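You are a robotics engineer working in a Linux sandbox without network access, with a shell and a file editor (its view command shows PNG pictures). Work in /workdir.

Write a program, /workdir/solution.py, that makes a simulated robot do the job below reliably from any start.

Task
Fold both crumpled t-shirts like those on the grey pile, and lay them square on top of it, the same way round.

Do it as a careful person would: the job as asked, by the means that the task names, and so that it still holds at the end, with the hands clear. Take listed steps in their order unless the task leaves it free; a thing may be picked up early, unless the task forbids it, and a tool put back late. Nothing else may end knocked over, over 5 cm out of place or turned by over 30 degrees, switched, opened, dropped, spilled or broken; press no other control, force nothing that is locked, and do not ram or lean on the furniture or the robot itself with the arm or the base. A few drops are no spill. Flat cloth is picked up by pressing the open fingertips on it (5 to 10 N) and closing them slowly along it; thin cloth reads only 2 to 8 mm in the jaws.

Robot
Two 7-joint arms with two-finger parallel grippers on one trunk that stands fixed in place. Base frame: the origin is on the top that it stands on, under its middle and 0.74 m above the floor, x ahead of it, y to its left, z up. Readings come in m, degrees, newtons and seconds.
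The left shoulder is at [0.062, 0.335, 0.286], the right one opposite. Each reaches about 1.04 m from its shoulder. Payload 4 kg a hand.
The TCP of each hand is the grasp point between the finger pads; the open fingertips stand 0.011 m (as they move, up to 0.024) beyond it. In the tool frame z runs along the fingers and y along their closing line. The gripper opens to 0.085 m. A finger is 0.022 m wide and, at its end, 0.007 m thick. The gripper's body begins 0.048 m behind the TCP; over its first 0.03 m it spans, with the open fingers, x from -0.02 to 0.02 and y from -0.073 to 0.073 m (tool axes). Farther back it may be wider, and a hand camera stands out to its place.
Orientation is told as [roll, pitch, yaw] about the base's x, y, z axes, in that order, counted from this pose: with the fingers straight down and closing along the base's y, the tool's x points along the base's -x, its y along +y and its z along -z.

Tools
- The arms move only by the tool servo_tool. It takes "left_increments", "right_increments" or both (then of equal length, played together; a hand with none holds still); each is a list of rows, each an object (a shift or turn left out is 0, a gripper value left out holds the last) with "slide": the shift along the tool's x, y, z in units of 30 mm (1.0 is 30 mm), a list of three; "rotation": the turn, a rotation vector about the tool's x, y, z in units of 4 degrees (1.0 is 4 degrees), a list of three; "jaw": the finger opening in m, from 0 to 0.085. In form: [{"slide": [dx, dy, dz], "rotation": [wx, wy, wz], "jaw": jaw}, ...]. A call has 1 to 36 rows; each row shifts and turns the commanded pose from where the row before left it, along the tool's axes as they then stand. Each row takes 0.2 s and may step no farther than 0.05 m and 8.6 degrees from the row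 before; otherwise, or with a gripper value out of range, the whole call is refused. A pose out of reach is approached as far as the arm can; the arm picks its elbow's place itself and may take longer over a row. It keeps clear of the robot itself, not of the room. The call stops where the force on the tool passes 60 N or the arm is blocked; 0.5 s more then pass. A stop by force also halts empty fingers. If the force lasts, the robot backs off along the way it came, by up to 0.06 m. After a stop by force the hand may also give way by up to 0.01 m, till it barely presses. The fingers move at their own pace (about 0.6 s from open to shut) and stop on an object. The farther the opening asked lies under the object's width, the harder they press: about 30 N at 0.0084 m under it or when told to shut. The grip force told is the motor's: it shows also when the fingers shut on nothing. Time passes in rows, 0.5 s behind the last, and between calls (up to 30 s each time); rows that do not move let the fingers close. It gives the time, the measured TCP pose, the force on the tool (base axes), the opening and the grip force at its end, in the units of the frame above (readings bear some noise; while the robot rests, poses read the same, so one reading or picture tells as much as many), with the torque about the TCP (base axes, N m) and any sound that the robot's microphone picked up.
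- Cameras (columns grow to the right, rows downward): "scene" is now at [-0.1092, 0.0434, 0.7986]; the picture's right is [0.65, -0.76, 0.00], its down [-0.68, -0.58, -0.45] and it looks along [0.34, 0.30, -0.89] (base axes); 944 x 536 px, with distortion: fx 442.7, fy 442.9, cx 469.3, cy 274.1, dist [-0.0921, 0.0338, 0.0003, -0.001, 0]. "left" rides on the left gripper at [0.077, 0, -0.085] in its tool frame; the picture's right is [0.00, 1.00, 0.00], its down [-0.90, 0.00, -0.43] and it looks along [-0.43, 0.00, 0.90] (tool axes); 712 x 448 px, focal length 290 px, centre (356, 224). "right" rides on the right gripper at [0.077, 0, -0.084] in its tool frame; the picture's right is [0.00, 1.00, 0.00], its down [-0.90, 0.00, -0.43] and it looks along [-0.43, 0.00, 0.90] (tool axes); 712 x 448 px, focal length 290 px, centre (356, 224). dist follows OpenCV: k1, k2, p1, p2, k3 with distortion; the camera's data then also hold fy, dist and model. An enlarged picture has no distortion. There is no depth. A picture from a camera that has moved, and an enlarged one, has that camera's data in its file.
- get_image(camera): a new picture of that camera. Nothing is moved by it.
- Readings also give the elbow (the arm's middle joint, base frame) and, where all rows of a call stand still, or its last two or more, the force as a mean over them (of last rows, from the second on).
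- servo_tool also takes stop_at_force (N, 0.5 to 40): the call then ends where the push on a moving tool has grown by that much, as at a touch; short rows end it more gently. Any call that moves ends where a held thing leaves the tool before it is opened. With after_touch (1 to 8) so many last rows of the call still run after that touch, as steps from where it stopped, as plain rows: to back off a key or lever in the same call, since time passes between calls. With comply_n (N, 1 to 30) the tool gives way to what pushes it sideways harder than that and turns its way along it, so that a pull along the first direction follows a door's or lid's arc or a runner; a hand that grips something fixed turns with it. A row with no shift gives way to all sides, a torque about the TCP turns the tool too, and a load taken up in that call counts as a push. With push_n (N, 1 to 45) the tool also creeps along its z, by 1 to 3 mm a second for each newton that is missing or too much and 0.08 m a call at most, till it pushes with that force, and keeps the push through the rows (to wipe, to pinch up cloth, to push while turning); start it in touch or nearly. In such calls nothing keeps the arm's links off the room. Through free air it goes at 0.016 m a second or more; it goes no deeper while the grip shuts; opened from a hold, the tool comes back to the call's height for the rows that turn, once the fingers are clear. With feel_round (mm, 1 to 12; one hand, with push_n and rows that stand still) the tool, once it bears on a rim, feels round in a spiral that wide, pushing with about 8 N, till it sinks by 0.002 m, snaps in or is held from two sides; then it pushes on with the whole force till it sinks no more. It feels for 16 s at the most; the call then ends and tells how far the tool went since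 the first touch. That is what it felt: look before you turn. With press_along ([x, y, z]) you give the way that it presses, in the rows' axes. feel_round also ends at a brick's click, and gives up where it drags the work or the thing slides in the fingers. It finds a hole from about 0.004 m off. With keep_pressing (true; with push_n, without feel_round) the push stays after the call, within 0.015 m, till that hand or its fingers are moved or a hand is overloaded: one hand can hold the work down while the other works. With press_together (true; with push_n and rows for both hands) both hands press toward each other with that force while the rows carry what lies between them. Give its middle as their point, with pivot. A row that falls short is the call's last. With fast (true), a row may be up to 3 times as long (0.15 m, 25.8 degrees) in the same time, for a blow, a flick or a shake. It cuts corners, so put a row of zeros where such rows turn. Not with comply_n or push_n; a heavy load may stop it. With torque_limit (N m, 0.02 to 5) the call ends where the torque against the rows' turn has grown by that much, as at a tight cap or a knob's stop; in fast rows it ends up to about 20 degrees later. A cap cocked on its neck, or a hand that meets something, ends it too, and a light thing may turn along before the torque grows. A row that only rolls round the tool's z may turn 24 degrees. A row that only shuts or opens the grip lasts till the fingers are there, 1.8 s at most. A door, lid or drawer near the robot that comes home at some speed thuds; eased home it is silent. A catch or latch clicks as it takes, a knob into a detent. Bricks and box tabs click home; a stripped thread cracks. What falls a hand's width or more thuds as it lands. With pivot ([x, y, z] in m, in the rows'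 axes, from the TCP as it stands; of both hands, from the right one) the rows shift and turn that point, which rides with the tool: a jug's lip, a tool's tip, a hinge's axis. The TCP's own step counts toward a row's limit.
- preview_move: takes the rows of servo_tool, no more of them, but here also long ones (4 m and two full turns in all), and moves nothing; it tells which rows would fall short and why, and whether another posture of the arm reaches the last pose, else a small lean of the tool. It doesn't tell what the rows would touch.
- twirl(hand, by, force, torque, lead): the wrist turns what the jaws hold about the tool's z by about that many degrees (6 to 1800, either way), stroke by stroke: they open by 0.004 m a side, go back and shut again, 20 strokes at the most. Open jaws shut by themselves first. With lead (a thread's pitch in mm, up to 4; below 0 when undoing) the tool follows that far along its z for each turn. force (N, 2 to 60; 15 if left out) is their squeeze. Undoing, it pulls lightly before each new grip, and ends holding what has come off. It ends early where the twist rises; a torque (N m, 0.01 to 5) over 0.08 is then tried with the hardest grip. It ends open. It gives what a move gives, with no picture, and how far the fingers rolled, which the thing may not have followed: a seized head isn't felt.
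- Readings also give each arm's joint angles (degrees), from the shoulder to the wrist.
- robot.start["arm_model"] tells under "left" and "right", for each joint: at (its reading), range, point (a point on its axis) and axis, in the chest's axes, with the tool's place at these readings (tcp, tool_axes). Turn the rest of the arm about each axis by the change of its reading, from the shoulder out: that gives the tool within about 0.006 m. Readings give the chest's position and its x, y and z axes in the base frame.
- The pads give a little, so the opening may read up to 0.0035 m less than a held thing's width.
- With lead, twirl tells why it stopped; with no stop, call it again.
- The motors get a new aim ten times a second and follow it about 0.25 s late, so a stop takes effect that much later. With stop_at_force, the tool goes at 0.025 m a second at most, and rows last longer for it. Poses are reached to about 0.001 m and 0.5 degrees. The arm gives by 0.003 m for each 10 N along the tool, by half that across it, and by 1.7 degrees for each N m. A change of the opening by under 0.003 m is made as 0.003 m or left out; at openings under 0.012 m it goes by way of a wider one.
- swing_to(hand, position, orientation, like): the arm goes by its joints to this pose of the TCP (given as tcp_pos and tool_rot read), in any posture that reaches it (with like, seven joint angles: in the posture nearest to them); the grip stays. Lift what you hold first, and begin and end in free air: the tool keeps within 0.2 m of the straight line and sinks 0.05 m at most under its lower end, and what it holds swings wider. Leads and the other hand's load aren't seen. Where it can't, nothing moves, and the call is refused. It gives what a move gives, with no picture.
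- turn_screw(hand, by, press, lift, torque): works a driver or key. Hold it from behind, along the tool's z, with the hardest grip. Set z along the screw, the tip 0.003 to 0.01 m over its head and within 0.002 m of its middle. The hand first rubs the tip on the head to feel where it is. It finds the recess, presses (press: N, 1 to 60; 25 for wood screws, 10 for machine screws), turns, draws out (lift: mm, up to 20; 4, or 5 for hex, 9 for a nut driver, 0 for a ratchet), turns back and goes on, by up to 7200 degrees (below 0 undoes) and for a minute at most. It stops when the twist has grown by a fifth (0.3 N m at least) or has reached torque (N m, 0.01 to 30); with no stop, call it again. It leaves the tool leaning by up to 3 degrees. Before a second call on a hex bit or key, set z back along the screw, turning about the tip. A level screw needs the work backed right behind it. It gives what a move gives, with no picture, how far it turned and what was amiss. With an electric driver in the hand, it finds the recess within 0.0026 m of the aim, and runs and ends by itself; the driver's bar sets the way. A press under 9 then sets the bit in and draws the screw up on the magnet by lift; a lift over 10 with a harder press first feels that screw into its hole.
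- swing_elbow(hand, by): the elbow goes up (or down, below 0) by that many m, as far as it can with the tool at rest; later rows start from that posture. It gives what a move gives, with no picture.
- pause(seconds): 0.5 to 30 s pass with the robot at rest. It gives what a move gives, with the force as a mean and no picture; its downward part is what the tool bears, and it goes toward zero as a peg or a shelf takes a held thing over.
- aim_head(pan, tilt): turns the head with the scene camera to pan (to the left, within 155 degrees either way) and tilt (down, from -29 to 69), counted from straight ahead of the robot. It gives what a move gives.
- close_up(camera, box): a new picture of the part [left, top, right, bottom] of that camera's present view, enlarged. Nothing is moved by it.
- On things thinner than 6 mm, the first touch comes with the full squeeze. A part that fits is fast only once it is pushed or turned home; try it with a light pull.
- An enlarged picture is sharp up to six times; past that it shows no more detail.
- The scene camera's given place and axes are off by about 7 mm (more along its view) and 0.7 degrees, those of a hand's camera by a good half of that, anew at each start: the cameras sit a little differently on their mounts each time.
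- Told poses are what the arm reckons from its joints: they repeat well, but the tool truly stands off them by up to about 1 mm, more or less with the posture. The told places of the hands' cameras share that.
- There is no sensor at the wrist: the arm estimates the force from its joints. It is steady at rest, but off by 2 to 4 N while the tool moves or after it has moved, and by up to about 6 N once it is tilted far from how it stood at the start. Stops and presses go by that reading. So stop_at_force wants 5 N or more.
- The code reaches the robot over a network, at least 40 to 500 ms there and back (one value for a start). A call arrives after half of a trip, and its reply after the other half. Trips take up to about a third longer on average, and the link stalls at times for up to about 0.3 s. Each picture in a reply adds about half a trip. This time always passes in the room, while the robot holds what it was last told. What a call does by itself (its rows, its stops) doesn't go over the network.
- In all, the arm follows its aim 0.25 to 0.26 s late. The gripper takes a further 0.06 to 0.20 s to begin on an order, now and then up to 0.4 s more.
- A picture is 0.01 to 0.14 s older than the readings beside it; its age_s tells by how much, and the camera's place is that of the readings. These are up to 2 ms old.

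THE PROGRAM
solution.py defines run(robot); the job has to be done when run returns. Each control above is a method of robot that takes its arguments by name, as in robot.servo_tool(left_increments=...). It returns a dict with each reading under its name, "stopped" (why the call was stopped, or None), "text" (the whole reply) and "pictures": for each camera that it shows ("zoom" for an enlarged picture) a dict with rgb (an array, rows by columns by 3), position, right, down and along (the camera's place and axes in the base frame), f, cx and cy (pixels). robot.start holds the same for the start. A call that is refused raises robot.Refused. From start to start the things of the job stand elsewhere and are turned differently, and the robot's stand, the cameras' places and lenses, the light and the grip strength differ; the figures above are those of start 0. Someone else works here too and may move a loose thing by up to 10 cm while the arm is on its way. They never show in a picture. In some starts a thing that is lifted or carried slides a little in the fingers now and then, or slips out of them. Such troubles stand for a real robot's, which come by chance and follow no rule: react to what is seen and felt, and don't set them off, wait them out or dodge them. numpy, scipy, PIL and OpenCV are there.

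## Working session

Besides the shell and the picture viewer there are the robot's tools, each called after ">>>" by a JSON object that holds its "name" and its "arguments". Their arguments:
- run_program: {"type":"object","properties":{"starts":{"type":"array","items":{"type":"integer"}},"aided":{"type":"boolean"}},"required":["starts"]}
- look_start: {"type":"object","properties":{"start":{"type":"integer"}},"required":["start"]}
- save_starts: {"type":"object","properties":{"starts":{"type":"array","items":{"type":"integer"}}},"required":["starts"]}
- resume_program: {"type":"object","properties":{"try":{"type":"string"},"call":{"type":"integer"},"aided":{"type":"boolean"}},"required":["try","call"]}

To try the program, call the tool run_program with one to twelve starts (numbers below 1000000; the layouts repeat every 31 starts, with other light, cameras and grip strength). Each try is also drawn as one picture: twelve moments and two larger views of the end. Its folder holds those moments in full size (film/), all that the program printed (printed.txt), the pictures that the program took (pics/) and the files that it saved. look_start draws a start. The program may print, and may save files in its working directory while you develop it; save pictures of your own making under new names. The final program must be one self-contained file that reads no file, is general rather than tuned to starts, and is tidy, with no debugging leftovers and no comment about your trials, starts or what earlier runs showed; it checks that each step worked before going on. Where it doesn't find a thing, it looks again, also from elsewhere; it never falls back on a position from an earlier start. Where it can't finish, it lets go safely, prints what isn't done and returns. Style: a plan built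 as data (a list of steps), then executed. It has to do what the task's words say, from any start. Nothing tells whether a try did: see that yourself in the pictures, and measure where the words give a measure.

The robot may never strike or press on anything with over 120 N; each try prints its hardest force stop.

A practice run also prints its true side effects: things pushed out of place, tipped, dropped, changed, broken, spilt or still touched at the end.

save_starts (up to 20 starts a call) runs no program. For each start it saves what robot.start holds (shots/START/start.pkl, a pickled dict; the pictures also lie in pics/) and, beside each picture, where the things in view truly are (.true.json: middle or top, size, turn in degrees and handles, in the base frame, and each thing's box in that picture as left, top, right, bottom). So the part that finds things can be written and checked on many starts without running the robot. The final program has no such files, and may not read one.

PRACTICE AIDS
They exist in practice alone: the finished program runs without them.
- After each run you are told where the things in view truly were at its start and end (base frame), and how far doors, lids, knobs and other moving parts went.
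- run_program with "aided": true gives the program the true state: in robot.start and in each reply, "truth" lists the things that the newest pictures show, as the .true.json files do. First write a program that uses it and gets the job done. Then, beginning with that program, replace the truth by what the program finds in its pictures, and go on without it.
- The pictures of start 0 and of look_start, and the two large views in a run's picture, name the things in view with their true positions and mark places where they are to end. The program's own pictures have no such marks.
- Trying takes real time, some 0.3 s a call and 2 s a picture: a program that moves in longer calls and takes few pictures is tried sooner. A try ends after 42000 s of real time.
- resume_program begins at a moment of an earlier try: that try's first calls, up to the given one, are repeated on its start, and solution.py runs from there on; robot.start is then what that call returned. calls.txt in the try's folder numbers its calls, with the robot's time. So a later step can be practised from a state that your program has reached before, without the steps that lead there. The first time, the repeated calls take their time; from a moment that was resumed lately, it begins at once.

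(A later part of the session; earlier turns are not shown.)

```bash
cd /workdir && cat src/35_eyes.py src/40_places.py
```

```text
# ------------------------------------------------------------------ looking

CAMERA_ON_HAND = np.array([0.077, 0, -0.108])
# Turns the hand so that what it pointed at lies in the middle of what the fingers leave free of the picture.
AIM_CAMERA = Rotation.from_euler("y", 10.4, degrees=True).as_matrix()
ROLLS = np.arange(0, 360, 20)


@dataclass(eq=False)
class Garment:
    """A shirt or the pile, as last seen and handled."""
    name: str
    tint: np.ndarray
    middle: np.ndarray
    height: float
    footprint: np.ndarray = None
    let_go_at: np.ndarray = None      # one point, or two with the cloth trailing to the left of their line
    doubted_at: np.ndarray = None     # where it lay when it last seemed to have been moved
    pile_under_print: Frame = None    # where the pile stands, counted from this garment's print on its top
    moves: list = field(default_factory=list)
    tucked: list = field(default_factory=list)
    misses: int = 0


class Eyes:
    """Finds the table and the garments with the head's and the hands' cameras."""

    def __init__(self, arms):
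        self.arms, self.table = arms, None
        self.offsets = {camera: np.zeros(3) for camera in ("scene", *HANDS)}  # from their told places

    def view(self, camera):
        picture = self.arms.call("get_image", camera=camera)["pictures"][camera]
        return View(picture, camera, self.arms, self.table, self.offsets[camera])

    def sweep_head(self):
        for pan in (120, -120, -50, 50, 0):
            self.arms.call("aim_head", pan=pan, tilt=69 if abs(pan) > 90 else 62)
            yield self.view("scene").chart((0, 0), 1.5, 0.005)

    def sweep_hands(self, spots):
        for spot in spots:
            if self.table.margin(spot) > 0:
                yield self.look_down(at(spot, 0), 0.6).chart(spot, 0.7, 0.005)

    def look_round(self):
        """Looks with the head, then with the hands where the arms hide the table; gives what each look shows."""
        for sweep in (self.sweep_head(), self.sweep_hands([(0.25, 0.62), (0.25, -0.62), (0.55, 0.35)]),
                      self.sweep_hands([(0.25, 0), (-0.15, 0.65), (-0.15, -0.65), (0.65, 0.65)]), self.sweep_head()):
            charts = list(sweep)
            self.table = self.table or find_table(charts)
            self.arms.walls = self.table.walls
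            yield sorted((thing for chart in charts for thing in find_things(chart, self.table)),
                         key=lambda thing: -thing[2])

    def gazes(self, hand, target, distance):
        """A hand's poses with its camera aimed down at the target, by lean and roll: costs, fingertips, axes."""
        leans = np.vstack([np.zeros((1, 2))] + [tilt * heading(np.arange(0, 360, 30)) for tilt in (8, 16, 26, 38)])
        leans = np.repeat(leans[:, None], len(ROLLS), 1)
        gaze = tool_axes(ROLLS, leans)
        axes = gaze @ AIM_CAMERA
        tips = target - distance * gaze[..., 2] - axes @ CAMERA_ON_HAND
        parked = parked_balls(other(hand))
        near, joints, _ = strain(hand, tips, axes, Room(self.table.walls, parked))
        sight_lines = target - np.linspace(0.1, distance, 8)[:, None] * gaze[..., None, :, 2]
        hiding = excess(0.06 - gaps(sight_lines, 0, parked[:, :3], parked[:, 3]).min(-1)) / 0.015
        return 3 * (near ** 2).sum(-1) + hiding ** 2 + (norm(leans) / 12) ** 2 + (joints[..., 6] / 120) ** 4, tips, axes

    def view_from(self, hand, tip, axes):
        """The view from a hand's camera in that pose, if the arm gets there."""
        self.arms.park(other(hand))
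        self.arms.set_jaws([hand], WIDE_OPEN)
        if self.arms.swing(hand, tip, axes) or self.arms.park(hand) and self.arms.swing(hand, tip, axes):
            return self.view(hand)
        return None

    def look_down(self, target, distance):
        """A view from a hand's camera, as nearly from straight above the target as an arm can get."""
        options = []
        for hand in HANDS:
            costs, tips, axes = self.gazes(hand, target, distance)
            options += [(costs[i], hand, tips[i], axes[i]) for i in sorted(np.ndindex(costs.shape), key=costs.item)[:3]]
        views = (self.view_from(*pose) for _, *pose in sorted(options, key=first))
        return next(filter(None, views), None) or self.view("scene")

    def calibrate(self, hand, garment):
        """Finds how far a hand's camera sits off: rolled half round, it has to see a garment at the same place."""
        costs, tips, axes = self.gazes(hand, at(garment.middle, 0), 0.52)
        half = len(ROLLS) // 2
        lean, roll = np.unravel_index((costs + np.roll(costs, half, 1)).argmin(), costs.shape)
        middles = []
        for i in (roll, roll - half, roll):
            view = self.view_from(hand, tips[lean, i], axes[lean, i])
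            sighting = view and self.find_in(view.chart(garment.middle, 0.3, 0.002), garment)
            if sighting is None:
                return
            middles.append(sighting.middle)
        if norm(middles[2] - middles[0]) > 0.003:
            raise Setback(f"{garment.name} has been moved")
        self.offsets[hand] += view.axes @ at(middles[1] - middles[2], 0) / 2

    def find_in(self, chart, garment):
        cloth = ndimage.binary_opening(chart.cloth(garment.tint) | chart.stripe, np.ones((3, 3)))
        cloth &= self.table.margin(chart.places) > -0.03
        cloth = closed(cloth, 11) | closed(cloth, 21) & (chart.distance_from(chart.stripe & cloth) < 0.03)
        return next((Sighting(chart, patch, self.table, garment.tint) for patch in chart.patches(cloth)), None)

    def sight_from_above(self, garment, distance):
        """Looks down at a garment, and once more toward any part of it that is out of sight."""
        view = self.look_down(at(garment.middle, 0), distance)
        self.table.refine(view.chart(garment.middle, 0.5, 0.004))
        chart = view.chart(garment.middle, 0.5, 0.002, garment.height)
        sighting = self.find_in(chart, garment)
        if sighting is not None and sighting.hidden.sum() > 3:
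            toward = (sighting.middle + 2 * sighting.outline[sighting.hidden].mean(0)) / 3
            view = self.look_down(at(toward, 0), distance)
            chart.fill_from(view.chart(garment.middle, 0.5, 0.002, garment.height))
            sighting = self.find_in(chart, garment)
        return sighting

    def sight(self, garment, distance=0.6):
        """How a garment lies now; where it is no longer at its place, it is looked for all round."""
        sighting, rounds = self.sight_from_above(garment, distance), self.look_round()
        while sighting is None:
            things = next(rounds, None)
            if things is None:
                raise Setback(f"{garment.name} is nowhere to be seen")
            for _, garment.middle, _ in [thing for thing in things if same_colour(thing[0], garment.tint)][:2]:
                sighting = sighting or self.sight_from_above(garment, distance)
        garment.middle, garment.footprint = sighting.middle, filled(sighting.outline)
        return sighting

    def hangs_over_edge(self, garment, held):
        """Whether the head's camera sees a garment that trails from the line held reach the table's edge."""
        chart = self.view("scene").chart(garment.middle, 0.5, 0.004)
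        table = replace(self.table, offsets=self.table.offsets.copy())
        table.refine(chart)
        chart.seen[:] = True  # cloth that shows close beside the arms counts too
        cloth = chart.places[ndimage.binary_opening(chart.cloth(garment.tint))]
        return ((np.abs(table.margin(cloth)) < 0.014) & (held.local(cloth)[:, 0] > 0.15)).any()

    def still_there(self, hand, garment, sighting):
        """Whether the cloth under a hovering hand lies as it was sighted."""
        below = self.arms.tip(hand)[:2]
        chart = self.view(hand).chart(below, 0.45, 0.003, garment.height, sighting.covers)
        before, now = sighting.covers(chart.places), chart.cloth(garment.tint)
        gone = ndimage.binary_erosion(before & ~now & chart.seen, iterations=5) & ~sighting.on_print(chart.places)
        come = ndimage.binary_erosion(now & ~before, iterations=8)
        return not (gone | come)[(norm(chart.places - below) < 0.1) & (self.table.margin(chart.places) > 0)].any()


def same_colour(tint, other_tint):
    if tint is None or other_tint is None:
        return tint is other_tint
    return unit(tint) @ unit(other_tint) > 0.7


# ------------------------------------------------------------------ where things go on the table

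STANDS, STAND_RADIUS = np.array([[0, 0], SHOULDER["left"][:2], SHOULDER["right"][:2]]), 0.048
BETWEEN_HANDS = np.array([0.3, 0.0])
FLAT_SHIRT = filled(PATTERN)
TUCKED_SHIRT = filled(mirrored(FOLD_LINE))
TRAIL = filled(mirrored([(0, 0.02), (0.15, 0.1), (0.35, 0.1), (TRAIL_LENGTH, 0.05)]))


def stand_clearance(points):
    return norm(points[:, None] - STANDS).min() - STAND_RADIUS


def shortfall(clearance, wanted, least):
    """The cost of a clearance: nothing where it is as wanted, 4 at the least that will do."""
    return np.inf if clearance < least else (2 * excess(wanted - clearance) / (wanted - least)) ** 2


class Site:
    """The table with what lies on it, to tell where else there is room."""

    def __init__(self, table, things=(), reserved=()):
        """Things are (footprint, height); reserved are footprints that are to stay free."""
        footprints = [footprint for footprint, _ in things]
        self.table, self.room = table, Room(table.walls)
        self.things = cKDTree(np.vstack(footprints)) if things else None
        self.taken = cKDTree(np.vstack([*footprints, *reserved])) if things else None
        for thing in things:
            self.room = self.room.plus(balls_round(*thing))

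    def crowding(self, points, overhang=0.0, berth=0.008, resting=None):
        """The cost of laying something on those points, by the robot's stands, the things and the table's edges.

        Where only a part of it has to rest on the table, 'resting' gives the points of that part.
        """
        cost = (shortfall(self.table.margin(points if resting is None else resting).min(), 0.03, -overhang)
                + shortfall(stand_clearance(points), 0.04, berth))
        if self.taken and cost < np.inf:
            cost += shortfall(self.taken.query(points)[0].min(), 0.07, 0.02)
        return cost

    def hauls(self, hand, grip, trails):
        """Routes to the trails as (cost, route, trail): cloth should hang over the table and brush nothing."""
        for (cost, trail), berth in itertools.product(trails[:200], (0.21, 0.31)):
            route = haul_route(hand, grip, trail, berth)
            below = route[1:, :2]
            cost += (shortfall(self.table.margin(below).min(), 0.06, -0.1) + shortfall(norm(below).min(), 0.2, 0.08)
                     + shortfall(-norm(np.vstack([below, trail.origin]) - SHOULDER[hand][:2]).max(), -0.6, -0.9)
                     + shortfall(-norm(grip - SHOULDER[hand][:2]), -0.65, -0.95)
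                     + shortfall(self.table.margin([below[-1], trail.origin]).min(), 0.15, 0.085)
                     + shortfall(route[:, 2].max(), HAUL_HEIGHT, 0.45) + shortfall(route[-1, 2], 0.52, 0.36))
            if self.things and (self.things.query(below)[0] < 0.08)[route[1:, 2] < HAUL_HEIGHT - 0.02].any():
                cost += 30
            yield cost, route, trail


def balls_round(footprint, height):
    """Balls that wrap a low thing."""
    middle = footprint.mean(0)
    rim = footprint[((footprint - middle) @ heading(np.arange(0, 360, 45)).T).argmax(0)]
    return np.c_[rim - 0.06 * unit(rim - middle), np.tile((height - 0.05, 0.05), (len(rim), 1))]


def inner_side(body, table):
    """The side of a shirt that lies away from the table's front edge."""
    return -1 if body.across @ table.normals[0] > 0 else 1


def drawn_in(body, side, table):
    """Where the tuck of a side is to leave a shirt, so that the other fold line lies well on the table."""
    if side * body.across @ table.normals[0] > -0.7:
        return body
    pulls = excess(0.03 - table.margin(body.place(FOLD_LINE * (1, -side))))
    slope, offset = np.polyfit(FOLD_LINE[:, 0], side * pulls, 1)
    return body.carrying(Frame((0, offset), np.degrees(slope)))


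def tuck_fits(body, side, grips, site):
    if site.table.margin(grips).min() < 0.01:
        return []
    return feasible_fits(tuck_ways(body, side, grips, drawn_in(body, side, site.table)), site.room)


def tucking_cost(body, site):
    """How hard it is for the arms to tuck both sides of a shirt that lies so."""
    inner = inner_side(body, site.table)
    return sum(ease(tuck_fits(frame, side, frame.place(FOLD_LINE * (1, side)), site))
               for frame, side in ((body, inner), (drawn_in(body, inner, site.table), -inner)))


def stack_fits(body, pile, top, table, shyest=0.024):
    for shy in np.arange(0, shyest + 0.001, 0.012):
        if fits := feasible_fits(stack_ways(body, pile, top, shy), Room(table.walls), 1000 * shy):
            return fits
    return []


def ease(fits):
    """The cost of the best of some fits, more where the cloth has to lie just so for it."""
    return min((fit.cost + 40 * excess(fit.worst - 0.7) for fit in fits), default=np.inf)


def work_poses(site, collars):
    """Poses in which both hands can lay a shirt flat and tuck its sides, as (cost, cost of laying it so, frame)."""
    def cramped(body):
        tucked = body.place(TUCKED_SHIRT)
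        return (site.crowding(body.place(FLAT_SHIRT), 0.2, -0.02) + (norm(tucked.mean(0) - HUB) / 0.2) ** 2
                + shortfall(site.table.margin(tucked).min(), 0.05, 0.004)
                + shortfall(stand_clearance(tucked), 0.13, 0.07))

    xs = np.arange(0.2, 0.42, 0.005)
    bodies = [min((Frame((x, y) - LENGTH / 2 * heading(collar), collar) for x in xs), key=cramped)
              for collar, y in itertools.product(collars, np.arange(-0.24, 0.25, 0.03))]
    for body in sorted(bodies, key=lambda body: cramped(body) + collars[body.collar])[:60]:
        cost = cramped(body)
        cost += cost < np.inf and tucking_cost(body, site) / 2
        if cost < np.inf and (fits := feasible_fits(hem_ways(body, HALF_BODY, body), site.room)):
            yield cost, ease(fits) / 2, body


def stacking_place(table, home, shape, top):
    """Where the pile is to stand for both hands to reach it, and the poses of a flat shirt that go with that."""
    site, (front, along) = Site(table), table.normals[:2]

    def stacking(body, pile):
        return ease(stack_fits(body, pile, top, table, 0.012))

    def at_hub(collar):
        return Frame(HUB - WAIST * heading(collar), collar)

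    turning = {collar: stacking(at_hub(collar), Frame(HUB + 0.35 * along, home.collar)) for collar in range(0, 360, 15)}
    easy = min(turning, key=turning.get)
    farthest = min(HUB @ along + 0.55, home.origin @ along + 0.05)
    piles = [Frame(front * (table.offsets[0] - inside) + along * (farthest - nearer), home.collar)
             for inside in (0.095, 0.05, 0.07, 0.13, 0.18) for nearer in np.arange(0, 0.2, 0.025)]
    poses = list(work_poses(Site(table, [(piles[0].place(shape), top)]), turning))
    options = []
    for pile in [home] + piles:
        outline = cKDTree(pile.place(shape))
        beside = [(cost + shortfall(outline.query(body.place(FLAT_SHIRT))[0].min(), 0.09, 0.025), lay, body)
                  for cost, lay, body in poses]
        beside = sorted((pose for pose in beside if pose[0] < np.inf),
                        key=lambda pose: pose[0] + pose[1] + turning[pose[2].collar])
        cost = site.crowding(pile.place(shape), 0.07) + 4 * (pile is not home) + 5 * norm(pile.origin - home.origin)
        if beside and cost < np.inf:
            costs = ([cost + lay for cost, lay, _ in beside] + [25] * 3)[:4]
            options.append((cost + (costs[0] + np.mean(costs) + stacking(at_hub(easy), pile)) / 2, pile, beside[:10]))
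    for _, pile, beside in sorted(options, key=first)[:8]:
        beside = [(cost + stacking(body, pile) / 2, body) for cost, _, body in beside]
        least = min(map(first, beside))
        if least < np.inf:
            return pile, [(cost - least, body) for cost, body in beside if cost < np.inf]
    raise Setback("there is no room to fold a shirt within reach of both hands")


def unfolding_poses(site, length):
    """Where to trail out a shirt that hangs by two ends: (cost, frame on the held line, room spare at its far end)."""
    near, whole = (filled(mirrored([(0, 0.215), (0.06, 0.215), (0.1, HALF_BODY), (end, HALF_BODY)]))
                   for end in (0.14, length + 0.015))

    def spare(goal):
        return site.table.run_from(goal.place(mirrored([(0, HALF_BODY)])), goal.along, 0.025) - length

    def cramped(goal):
        return (site.crowding(goal.place(whole), resting=goal.place(near)) + 40 * excess(0.02 - spare(goal))
                + shortfall(goal.origin[0], 0.16, 0.07) + (norm(goal.place((length / 2, 0)) - HUB) / 0.2) ** 2)

    for collar in range(-120, 121, 15):
        goals = [Frame(middle - length / 2 * heading(collar), collar)
                 for middle in grid((0.17, -0.26), (0.42, 0.3), 0.0125)]
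        costs, origins = np.array([cramped(goal) for goal in goals]), np.array([goal.origin for goal in goals])
        for _ in range(3):
            cost, goal = costs.min(), goals[costs.argmin()]
            costs[norm(origins - goal.origin) < 0.03] = np.inf
            yield cost, goal, spare(goal)


def trail_poses(site, middles, step, preference):
    """Where a shirt can be trailed out, as (cost, frame from the hand's end on), the best first."""
    poses = []
    for middle, collar in itertools.product(middles, range(0, 360, step)):
        frame = Frame(middle - TRAIL_LENGTH / 2 * heading(collar), collar)
        poses.append((site.crowding(frame.place(TRAIL), 0.01, -0.02) + preference(middle, collar), frame))
    return sorted((pose for pose in poses if pose[0] < np.inf), key=first)


def trails_between_hands(site):
    def preference(middle, collar):
        return (norm(middle - BETWEEN_HANDS) / 0.15) ** 2 + (wrap(collar - 90, 180) / 35) ** 2

    return trail_poses(site, grid((0.17, -0.24), (0.4, 0.25), 0.04), 15, preference)


def trails_aside(site, start):
    def preference(middle, _):
        return ((norm(middle - STANDS[1:]).min() - 0.42) / 0.1) ** 2 + 2 * norm(middle - start)

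    middles = grid((-0.4, -0.96), (0.8, 1), 0.06)
    return trail_poses(site, middles[np.abs(middles[:, 1]) > 0.45], 45, preference)


def next_stop(pile, goal, shape, table, longest):
    """The next place of the pile on its way to a goal, going round the front of the robot's stands."""
    way = goal - pile.origin
    stop = pile.origin + way / np.ceil(norm(way) / longest)
    outline = pile.place(shape) - pile.origin
    least = min(0.02, stand_clearance(outline + pile.origin), stand_clearance(outline + goal)) - 0.002

    def clear(start, end):
        return all(stand_clearance(outline + spot) >= least for spot in np.linspace(start, end, 30))

    for out in np.arange(0, 0.2, 0.005):
        spot = stop + out * table.normals[0]
        if clear(pile.origin, spot) and clear(spot, goal) and table.margin(spot) > 0.045:
            return spot
    raise Setback("there is no free way for the pile")
```

```bash
cd /workdir && cat src/50_job.py
```

```text
# ------------------------------------------------------------------ the job

SHIRT_NAMES = ("the first shirt", "the second shirt")
PILE_TOP, FOLDED_THICKNESS, FLAT_HEIGHT = 0.04, 0.025, 0.005
ROUNDED_EDGES = (0.007, 0.0035)  # how far the pile's ends and sides reach beyond what shows of its top
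# For each kind of move: how wide the fingers take the cloth, and how far they draw aside in letting it go.
GRIPS = {"haul": (0.035, 0.012), "ends": (0.035, 0.012), "sleeves": (0.035, 0.012), "hem": (0.045, 0.035),
         "tuck": (0.03, 0.012), "stack": (0.055, 0.012)}
MOST_REFOLDS = 2
TROUBLES = (Setback, ValueError, IndexError, cv2.error)  # the latter come of a picture that makes no sense


class Spoilt(Setback):
    """A shirt no longer lies as the next step needs it, and has to be spread anew."""

    def __init__(self, shirt, flaw):
        super().__init__(f"{shirt.name} {flaw}")
        self.shirt = shirt


class Job:
    """The steps of the job, each of which looks first and checks its result."""

    def __init__(self, robot):
        self.arms = Arms(robot)
        self.eyes = Eyes(self.arms)
        self.shirts, self.stacked, self.in_hand = [], [], None
        self.pile = self.pile_pose = self.pile_shape = None
        self.home = self.stacking_pose = self.work_poses = None

    # -------------------------------------------------------------- finding the things

    def survey(self):
        things = []
        for seen in self.eyes.look_round():
            things += seen
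            coloured = [thing for thing in things if thing[0] is not None]
            shirts = coloured[:1] + [thing for thing in coloured if not same_colour(thing[0], coloured[0][0])][:1]
            piles = [thing for thing in things if thing[0] is None]
            if len(shirts) == 2 and piles:
                break
        else:
            raise Setback("the two shirts and the pile are not all to be seen")
        self.pile = Garment("the pile", None, piles[0][1], PILE_TOP)
        shirts.sort(key=lambda thing: norm(thing[1] - self.pile.middle))
        self.shirts = [Garment(name, tint, middle, FLAT_HEIGHT) for name, (tint, middle, _) in zip(SHIRT_NAMES, shirts)]
        for shirt in self.shirts:
            self.eyes.sight(shirt)

    def calibrate(self):
        for hand in HANDS:
            self.eyes.calibrate(hand, min(self.shirts, key=lambda shirt: norm(shirt.middle - parked_pose(hand)[0][:2])))

    def measure_pile(self):
        print_frame, low, high = self.eyes.sight(self.pile, 0.45).packet()
        self.pile.pile_under_print = Frame((low + high) / 2, 0)
        length, width = (high - low) / 2 + ROUNDED_EDGES
        self.pile_shape = filled(mirrored([(-length, width), (length, width)]))
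        self.pile_pose = self.home = print_frame.carrying(self.pile.pile_under_print)

    def choose_places(self):
        self.stacking_pose, self.work_poses = stacking_place(self.eyes.table, self.home, self.pile_shape,
                                                             PILE_TOP + FOLDED_THICKNESS)

    def find_pile(self):
        """Takes the pile's pose from the print of the shirt on its top; gives the sighting."""
        uppermost = ([self.pile] + self.stacked)[-1]
        sighting = self.eyes.sight(uppermost, 0.45)
        self.pile_pose = sighting.packet()[0].carrying(uppermost.pile_under_print)
        return sighting

    @property
    def top(self):
        return PILE_TOP + FOLDED_THICKNESS * len(self.stacked)

    def within_pile(self, points):
        """How far points lie within the pile's edges."""
        return (self.pile_shape.max(0) - np.abs(self.pile_pose.local(points))).min(-1)

    def site(self, but, reserved=()):
        """The table with all that lies on it, but for one garment."""
        things = [(shirt.footprint, 0.07) for shirt in self.shirts if shirt is not but and shirt not in self.stacked]
        if but is not self.pile:
            things.append((self.pile_pose.place(self.pile_shape), self.top + 0.01))
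        return Site(self.eyes.table, things, reserved)

    # -------------------------------------------------------------- handling cloth

    def carry(self, move, shirt, sighting, fits):
        """Pinches the shirt, takes it along the first of the fits that will do, and lets it go."""
        arms, (opening, sweep) = self.arms, GRIPS[move]
        opening += 0.01 * min(shirt.misses, 2)
        shirt.misses += 1
        paths = arms.go_to_start(fits, opening)
        seen_again = shirt.doubted_at is not None and norm(shirt.middle - shirt.doubted_at) < 0.005
        if not (seen_again or all(self.eyes.still_there(hand, shirt, sighting) for hand in paths)):
            shirt.doubted_at = shirt.middle
            raise Setback(f"{shirt.name} seems to have been moved")
        self.in_hand = shirt
        if not arms.pinch({hand: keys[1] for hand, keys in paths.items()}, opening):
            raise Setback("the fingers did not catch the cloth")
        shirt.middle, shirt.let_go_at = np.mean([keys[i].tip[:2] for keys in paths.values() for i in (-2, -4)], 0), None
        self.put_down(move, {hand: keys[2:] for hand, keys in paths.items()}, sweep)

    def put_down(self, move, paths, sweep):
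        """Takes the shirt in hand along the paths and lets go of it before their last key."""
        shirt = self.in_hand
        halt = {"haul": -4, "ends": -2, "sleeves": -2}.get(move, 0)
        self.arms.follow({hand: keys[:halt] for hand, keys in paths.items()})
        if move == "haul":
            self.arms.untwist(*paths)
        elif halt:
            self.draw_onto_table(shirt)
        self.arms.follow({hand: keys[halt:-1] for hand, keys in paths.items()})
        self.arms.release({hand: keys[-2] for hand, keys in paths.items()}, shirt.middle, sweep)
        self.in_hand, shirt.misses, shirt.height = None, 0, FLAT_HEIGHT
        ends = np.array([keys[-2].tip[:2] for keys in paths.values()])
        shirt.let_go_at = ends if left_of(ends[-1] - ends[0]) @ (shirt.middle - ends[0]) > 0 else ends[::-1]
        shirt.moves.append(move)
        self.arms.follow({hand: keys[-1:] for hand, keys in paths.items()})

    def draw_onto_table(self, shirt):
        """Raises both hands till the shirt that they drag no longer hangs over the table's edge."""
        between = np.mean([self.arms.tip(hand)[:2] for hand in HANDS], 0)
        for _ in range(6):
            if not self.eyes.hangs_over_edge(shirt, Frame(between, bearing(shirt.middle - between))):
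                return
            self.arms.follow({hand: [self.arms.key(hand).moved(0.028 * UP)] for hand in HANDS})

    def let_go(self):
        """Frees the hands wherever they are; a shirt that hangs from one is laid on the table first."""
        arms = self.arms
        holding = [hand for hand in HANDS if self.in_hand and arms.holds(hand) and arms.tip(hand)[2] > 0.06][:1]
        empty = [hand for hand in HANDS if hand not in holding]
        arms.set_jaws([hand for hand in empty if arms.opening(hand) < LET_GO], LET_GO)
        arms.follow({hand: [arms.key(hand).moved(excess(HOVER - arms.tip(hand)[2]) * UP)] for hand in HANDS})
        for hand in empty:
            arms.park(hand)
        for hand in holding:
            site, start = self.site(self.in_hand), arms.key(hand)
            hauls = sorted(site.hauls(hand, start.tip[:2], trails_between_hands(site)), key=first)
            fits = [fit_leans({hand: with_hover([start] + trail_keys(hand, start, route, trail))[1:]}, site.room)
                    for _, route, trail in hauls[:10]]
            self.in_hand.middle = BETWEEN_HANDS
            self.put_down("haul", {hand: min(fits, key=lambda fit: fit.cost).paths[hand][1:]}, GRIPS["haul"][1])
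        self.in_hand = None

    def haul_fits(self, sighting, tip, site, trails, height=0.0):
        """Ways to take a shirt by one point and trail it out along one of the trails."""
        closing = bearing(tip - sighting.middle)
        return easiest([(cost + twist / 45, haul_ways(hand, at(tip, height), closing + twist, route, trail))
                        for hand in HANDS for cost, route, trail in site.hauls(hand, tip, trails) for twist in (0, 90)],
                       Room(site.table.walls) if height else site.room, 60)

    def hauls(self, shirt, sighting, tips, site, trails):
        """The fits for hauling a shirt: by each of its tips that lies beside the pile, then from the pile's top."""
        for tip in tips + [sighting.middle]:
            if self.within_pile(tip) < -0.035:
                yield self.haul_fits(sighting, tip, site, trails)
        cloth = sighting.inner_cloth()
        spot = cloth[norm(cloth - self.pile_pose.place((0.05, -0.045))).argmin()]
        if self.within_pile(spot) > 0.015:
            yield self.haul_fits(sighting, spot, site, trails, max(self.top - 0.005 * shirt.misses, PILE_TOP))

    def ends_fits(self, grips, site, facing=None):
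        """Ways to hang a shirt by two points and trail it out; the side that looks toward 'facing' comes up."""
        held = Frame(grips.mean(0), wrap(bearing(grips[1] - grips[0]) + 90, 180) if facing is None else facing)
        length = hanging_length(grips)

        def ways(goal, spare):
            hem = Frame(goal.place((length - 0.015 - excess(-spare), 0)), goal.collar + 180)
            if (layings := ends_ways(held, grips, goal, spare)) and any(
                    ease(feasible_fits(hem_ways(hem, HALF_BODY, body), site.room)) < 20 for _, body in self.work_poses):
                yield from layings

        return easiest([(cost + (goal.collar / 50) ** 2, ways(goal, spare))
                        for cost, goal, spare in unfolding_poses(site, length)], site.room, 80)

    def hem_fits(self, hem, site):
        """Ways to hang a shirt by its hem and lay it flat where it can be folded."""
        return easiest([(cost, hem_ways(*hem, body)) for cost, body in self.work_poses], site.room)

    def make_best_move(self, shirt, sighting, moves):
        """Makes the first of the moves (name, fits) that the arms can make; a later one where that keeps failing."""
        possible = list(itertools.islice((move for move in moves if move[1]), 1 + shirt.misses // 2))
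        if not possible:
            raise Setback(f"the arms find no way to take {shirt.name}")
        move, fits = possible[-1]
        self.carry(move, shirt, sighting, fits)

    # -------------------------------------------------------------- the steps for a shirt

    def make_room(self, index):
        """Takes the shirt that is still to come out of the room that this one and the pile will need."""
        reserved = [min(self.work_poses, key=first)[1].place(FLAT_SHIRT),
                    BETWEEN_HANDS + grid((-0.2, -0.25), (0.2, 0.26), 0.05)]
        reserved += [Frame(spot, self.home.collar).place(self.pile_shape)
                     for spot in np.linspace(self.home.origin, self.stacking_pose.origin, 8)]
        for shirt in self.shirts[index + 1:]:
            for _ in range(4):
                sighting, site = self.eyes.sight(shirt), self.site(shirt, reserved)
                if site.taken.query(shirt.footprint)[0].min() > 0.02:
                    break
                hauls = self.hauls(shirt, sighting, sighting.tips(), site, trails_aside(site, shirt.middle))
                self.make_best_move(shirt, sighting, (("haul", fits) for fits in hauls))
            else:
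                raise Setback(f"{shirt.name} is still in the way")

    def ready_to_fold(self, sighting, site):
        body = sighting.body()
        return (body is not None and all(sighting.is_open(body, side) for side in (-1, 1))
                and tucking_cost(body, site) < np.inf
                and stack_fits(body, self.stacking_pose, self.top, site.table, 0.012))

    def spreading_moves(self, shirt, sighting, site):
        """The moves that bring a shirt nearer to lying flat and face up, the most direct first.

        Hauled by one end, a shirt shows another; laid out by two ends, it shows a third, and in the end both
        sleeves. Laid out by those, it shows its hem, and by the hem it lies flat. The sleeves also turn it over.
        """
        done = [None] + shirt.moves
        held = None if done[-1] in ("tuck", "stack") else shirt.let_go_at
        last = None if held is None else done[-1]
        if last == "hem" and sighting.fills(body := sighting.frame_from(held)) and done[-6:].count("sleeves") < 3:
            facing = body.collar + 180 * sighting.shows_print()
            for half_span in (0.2, 0.15, 0.11):
                yield "sleeves", self.ends_fits(sighting.sleeves(body, half_span), site, facing)
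        hem = sighting.hem(held) if last in ("ends", "sleeves") else None
        if hem and site.table.margin(hem[0].place(mirrored([(0, hem[1])]))).min() > 0:
            yield "hem", self.hem_fits(hem, site)
        tips, may_repeat = sighting.tips(held), done[-3:] != ["ends"] * 3
        sleeve = sighting.loose_sleeve(held) if last in ("ends", "sleeves") and not hem else None
        if hem and may_repeat:
            for facing in (sighting.frame_from(held).collar, None):
                yield "ends", self.ends_fits(sighting.tips_near(held), site, facing)
        elif sleeve is not None:
            far = max(sighting.tips_near(held), key=lambda end: norm(end - sleeve))
            if may_repeat and norm(far - sleeve) > 0.375:
                yield "ends", self.ends_fits(np.array([sleeve, far]), site)
            tips.insert(0, sleeve)
        elif done[-2:] != ["ends"] * 2:
            for grips in sighting.end_pairs(held):
                yield "ends", self.ends_fits(grips, site)
        if last == "haul" and norm(sighting.middle - BETWEEN_HANDS) > 0.35:
            tips.reverse()  # a shirt that was set aside comes back by the same end
        for fits in self.hauls(shirt, sighting, tips, site, trails_between_hands(site)):
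            yield "haul", fits

    def spread(self, index):
        """Gets a shirt flat and face up between the hands."""
        shirt = self.shirts[index]
        shirt.tucked = []
        for _ in range(16):
            sighting, site = self.eyes.sight(shirt), self.site(shirt)
            if self.ready_to_fold(sighting, site):
                return
            self.make_best_move(shirt, sighting, self.spreading_moves(shirt, sighting, site))
        raise Spoilt(shirt, "does not come to lie flat")

    def tuck_sides(self, index):
        """Folds both sides with their sleeves under, first the one farther from the table's edge."""
        shirt = self.shirts[index]
        while True:
            sighting, site = self.eyes.sight(shirt), self.site(shirt)
            body = sighting.body()
            if not (body and all(sighting.is_tucked(body, side) for side in shirt.tucked)):
                raise Spoilt(shirt, "has a side that does not lie as it should")
            if len(shirt.tucked) == 2:
                return
            side = -shirt.tucked[0] if shirt.tucked else inner_side(body, site.table)
            fits = tuck_fits(body, side, sighting.fold_grips(body, side), site)
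            if not fits or shirt.misses > 2:
                raise Spoilt(shirt, "cannot be folded where it lies")
            self.carry("tuck", shirt, sighting, fits)
            shirt.tucked.append(side)

    def stack(self, index):
        """Doubles a tucked shirt onto the pile."""
        shirt = self.shirts[index]
        sighting = self.eyes.sight(shirt)
        body = sighting.body()
        if body is None or not all(sighting.is_tucked(body, side) for side in (-1, 1)):
            raise Spoilt(shirt, "has come unfolded")
        self.find_pile()
        fits = stack_fits(sighting.strip(body), self.pile_pose, self.top, self.eyes.table)
        if not fits or shirt.misses > 2:
            raise Spoilt(shirt, "cannot be carried from where it lies")
        self.carry("stack", shirt, sighting, fits)

    def inspect(self, index):
        """Checks the shirt on top of the pile; one that is not neat is folded anew."""
        shirt, pile = self.shirts[index], self.pile_pose
        self.stacked = self.shirts[:index]
        shirt.middle, shirt.height = pile.origin, self.top + 0.015
        sighting = self.eyes.sight(shirt, 0.45)
        if flaw := sighting.flaw_on(pile, self.pile_shape, [below.tint for below in [self.pile] + self.stacked]):
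            if shirt.moves.count("stack") <= MOST_REFOLDS or sighting.stripe() is None:
                raise Spoilt(shirt, flaw)
            print(f"Not done well: {shirt.name} {flaw}")
        print_frame = sighting.packet()[0]
        shirt.pile_under_print = Frame(print_frame.local(pile.origin), pile.collar - print_frame.collar)
        self.stacked.append(shirt)

    def take_off(self, index):
        """Takes a shirt that is to be folded anew off the pile, and checks the one that lay under it."""
        shirt = self.shirts[index]
        if shirt.moves[-1:] == ["stack"]:
            sighting, site = self.eyes.sight(shirt), self.site(shirt)
            hauls = self.hauls(shirt, sighting, sighting.tips(), site, trails_between_hands(site))
            self.make_best_move(shirt, sighting, (("haul", fits) for fits in hauls))
            if index > 0:
                self.inspect(index - 1)

    # -------------------------------------------------------------- the steps for the pile

    def tow_pile(self, stop):
        """Slides the bare pile by its top, pressing firmly enough that the lower shirt comes along."""
        ahead = 0.03 * unit(stop - self.pile_pose.origin)
        ways = tow_ways(self.pile_pose.origin + ahead, stop + ahead, PILE_TOP)
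        fits = feasible_fits(ways, self.site(self.pile).room)
        (hand, (_, start, end, above)), = self.arms.go_to_start(fits, 0.06).items()
        self.arms.follow({hand: [start.moved(0.025 * UP, speed=0.2)]})
        self.arms.touch_down(hand, 0.04)
        pressed = (self.arms.tip(hand)[2] - 0.008 - PILE_TOP) * UP
        self.arms.follow({hand: [start.moved(pressed)] * 3 + [end.moved(pressed)] * 2 + [above]})

    def push_pile(self, shift, height=0.001):
        """Pushes the pile by the side of one grey shirt, as nearly by that shift as the fingers keep their hold."""
        square = Frame(np.zeros(2), self.home.collar)
        way = square.local(shift)
        axis = np.abs(way).argmax()
        way[1 - axis] = np.clip(way[1 - axis], -0.27 * abs(way[axis]), 0.27 * abs(way[axis]))
        inward = np.sign(way[axis]) * (square.along, square.across)[axis]
        start = self.pile_pose.origin - inward * (self.pile_shape[:, axis].max() - 0.004)
        options = [(8 / level + 10 / share, push_ways(start, start + share * square.place(way), inward, height, level))
                   for level in (1, 0.4, 0.15) for share in (1, 0.6)]
        paths = self.arms.go_to_start(easiest(options, self.site(self.pile).room), WIDE_OPEN)
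        self.arms.follow({hand: [key.for_open_fingers() for key in keys[1:]] for hand, keys in paths.items()})

    def lag(self, sighting):
        """How far the lower grey shirt shows beside the upper one."""
        local = self.pile_pose.local(sighting.outline)
        return self.pile_pose.place(local.min(0) + local.max(0)) - self.pile_pose.origin

    def slide_pile(self, goal, within):
        """Brings the pile to a place; less exactly where it resists or the arms find no way to nudge it."""
        sighting = self.find_pile()
        for attempt in range(8):
            lag, lenient = self.lag(sighting), self.pile.misses or attempt > 3
            lagging = not self.stacked and not lenient and norm(lag) > 0.022
            if not lagging and norm(self.pile_pose.origin - goal.origin) < (0.03 if lenient else within):
                self.pile.misses = 0
                return
            self.pile.misses += 1
            stop = next_stop(self.pile_pose, goal.origin, self.pile_shape, self.eyes.table, 0.25)
            if lagging:
                self.push_pile(lag, PILE_TOP - 0.014)
            elif self.stacked:
                self.push_pile(stop - self.pile_pose.origin)
            else:
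                self.tow_pile(stop)
            sighting = self.find_pile()
            self.pile.misses = 0
        raise Setback("the pile does not slide to its place")

    def fetch_pile(self):
        """Brings the pile within reach of both hands; where someone else has moved it, its place has moved too."""
        left_at = self.pile_pose.origin
        self.find_pile()
        if not self.pile.misses and norm(self.pile_pose.origin - left_at) > 0.03:
            self.home = Frame(self.home.origin + self.pile_pose.origin - left_at, self.home.collar)
        self.slide_pile(self.stacking_pose, 0.014)

    def return_pile(self):
        if self.home:
            self.slide_pile(self.home, 0.022)

    def withdraw(self):
        if not all([self.arms.park(hand) for hand in HANDS]):
            raise Setback("the hands are not clear")


@dataclass
class Step:
    title: str
    action: callable
    arguments: tuple = ()


def make_plan(job):
    plan = [Step("find the shirts and the pile", job.survey),
            Step("calibrate the hands' cameras", job.calibrate),
            Step("measure the pile", job.measure_pile),
            Step("choose where to fold", job.choose_places)]
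    for index, name in enumerate(SHIRT_NAMES):
        plan += [Step(f"make room for {name}", job.make_room, (index,)),
                 Step(f"have {name} on the table", job.take_off, (index,)),
                 Step(f"spread {name}", job.spread, (index,)),
                 Step(f"fold the sides of {name} under", job.tuck_sides, (index,)),
                 Step(f"have the pile within reach for {name}", job.fetch_pile),
                 Step(f"lay {name} on the pile", job.stack, (index,)),
                 Step(f"check {name} on the pile", job.inspect, (index,))]
    return plan + [Step("put the pile back in its place", job.return_pile),
                   Step("take the hands away", job.withdraw)]


def execute(plan, job, patience=14):
    """Runs the steps in turn, trying again after a setback; gives the steps that are left undone."""
    index, setbacks = 0, [0] * len(plan)
    while index < len(plan) and setbacks[index] < patience:
        step = plan[index]
        try:
            step.action(*step.arguments)
            index += 1
        except TROUBLES as setback:
            print(f"Setback in '{step.title}': {setback}")
            setbacks[index] += 2 if isinstance(setback, Spoilt) else 1
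            if isinstance(setback, Spoilt) and setbacks[index] < patience:
                index = [step.arguments for step in plan].index((job.shirts.index(setback.shirt),))
            for _ in range(patience):
                try:
                    job.let_go()
                    break
                except TROUBLES as further:
                    print(f"Setback in letting go: {further}")
    return plan[index:]


def run(robot):
    job = Job(robot)
    plan = make_plan(job)
    for steps in (plan[:-2], plan[-2:-1], plan[-1:]):  # the last two are due whatever came before
        for step in execute(steps, job):
            print(f"Not done: {step.title}")
```

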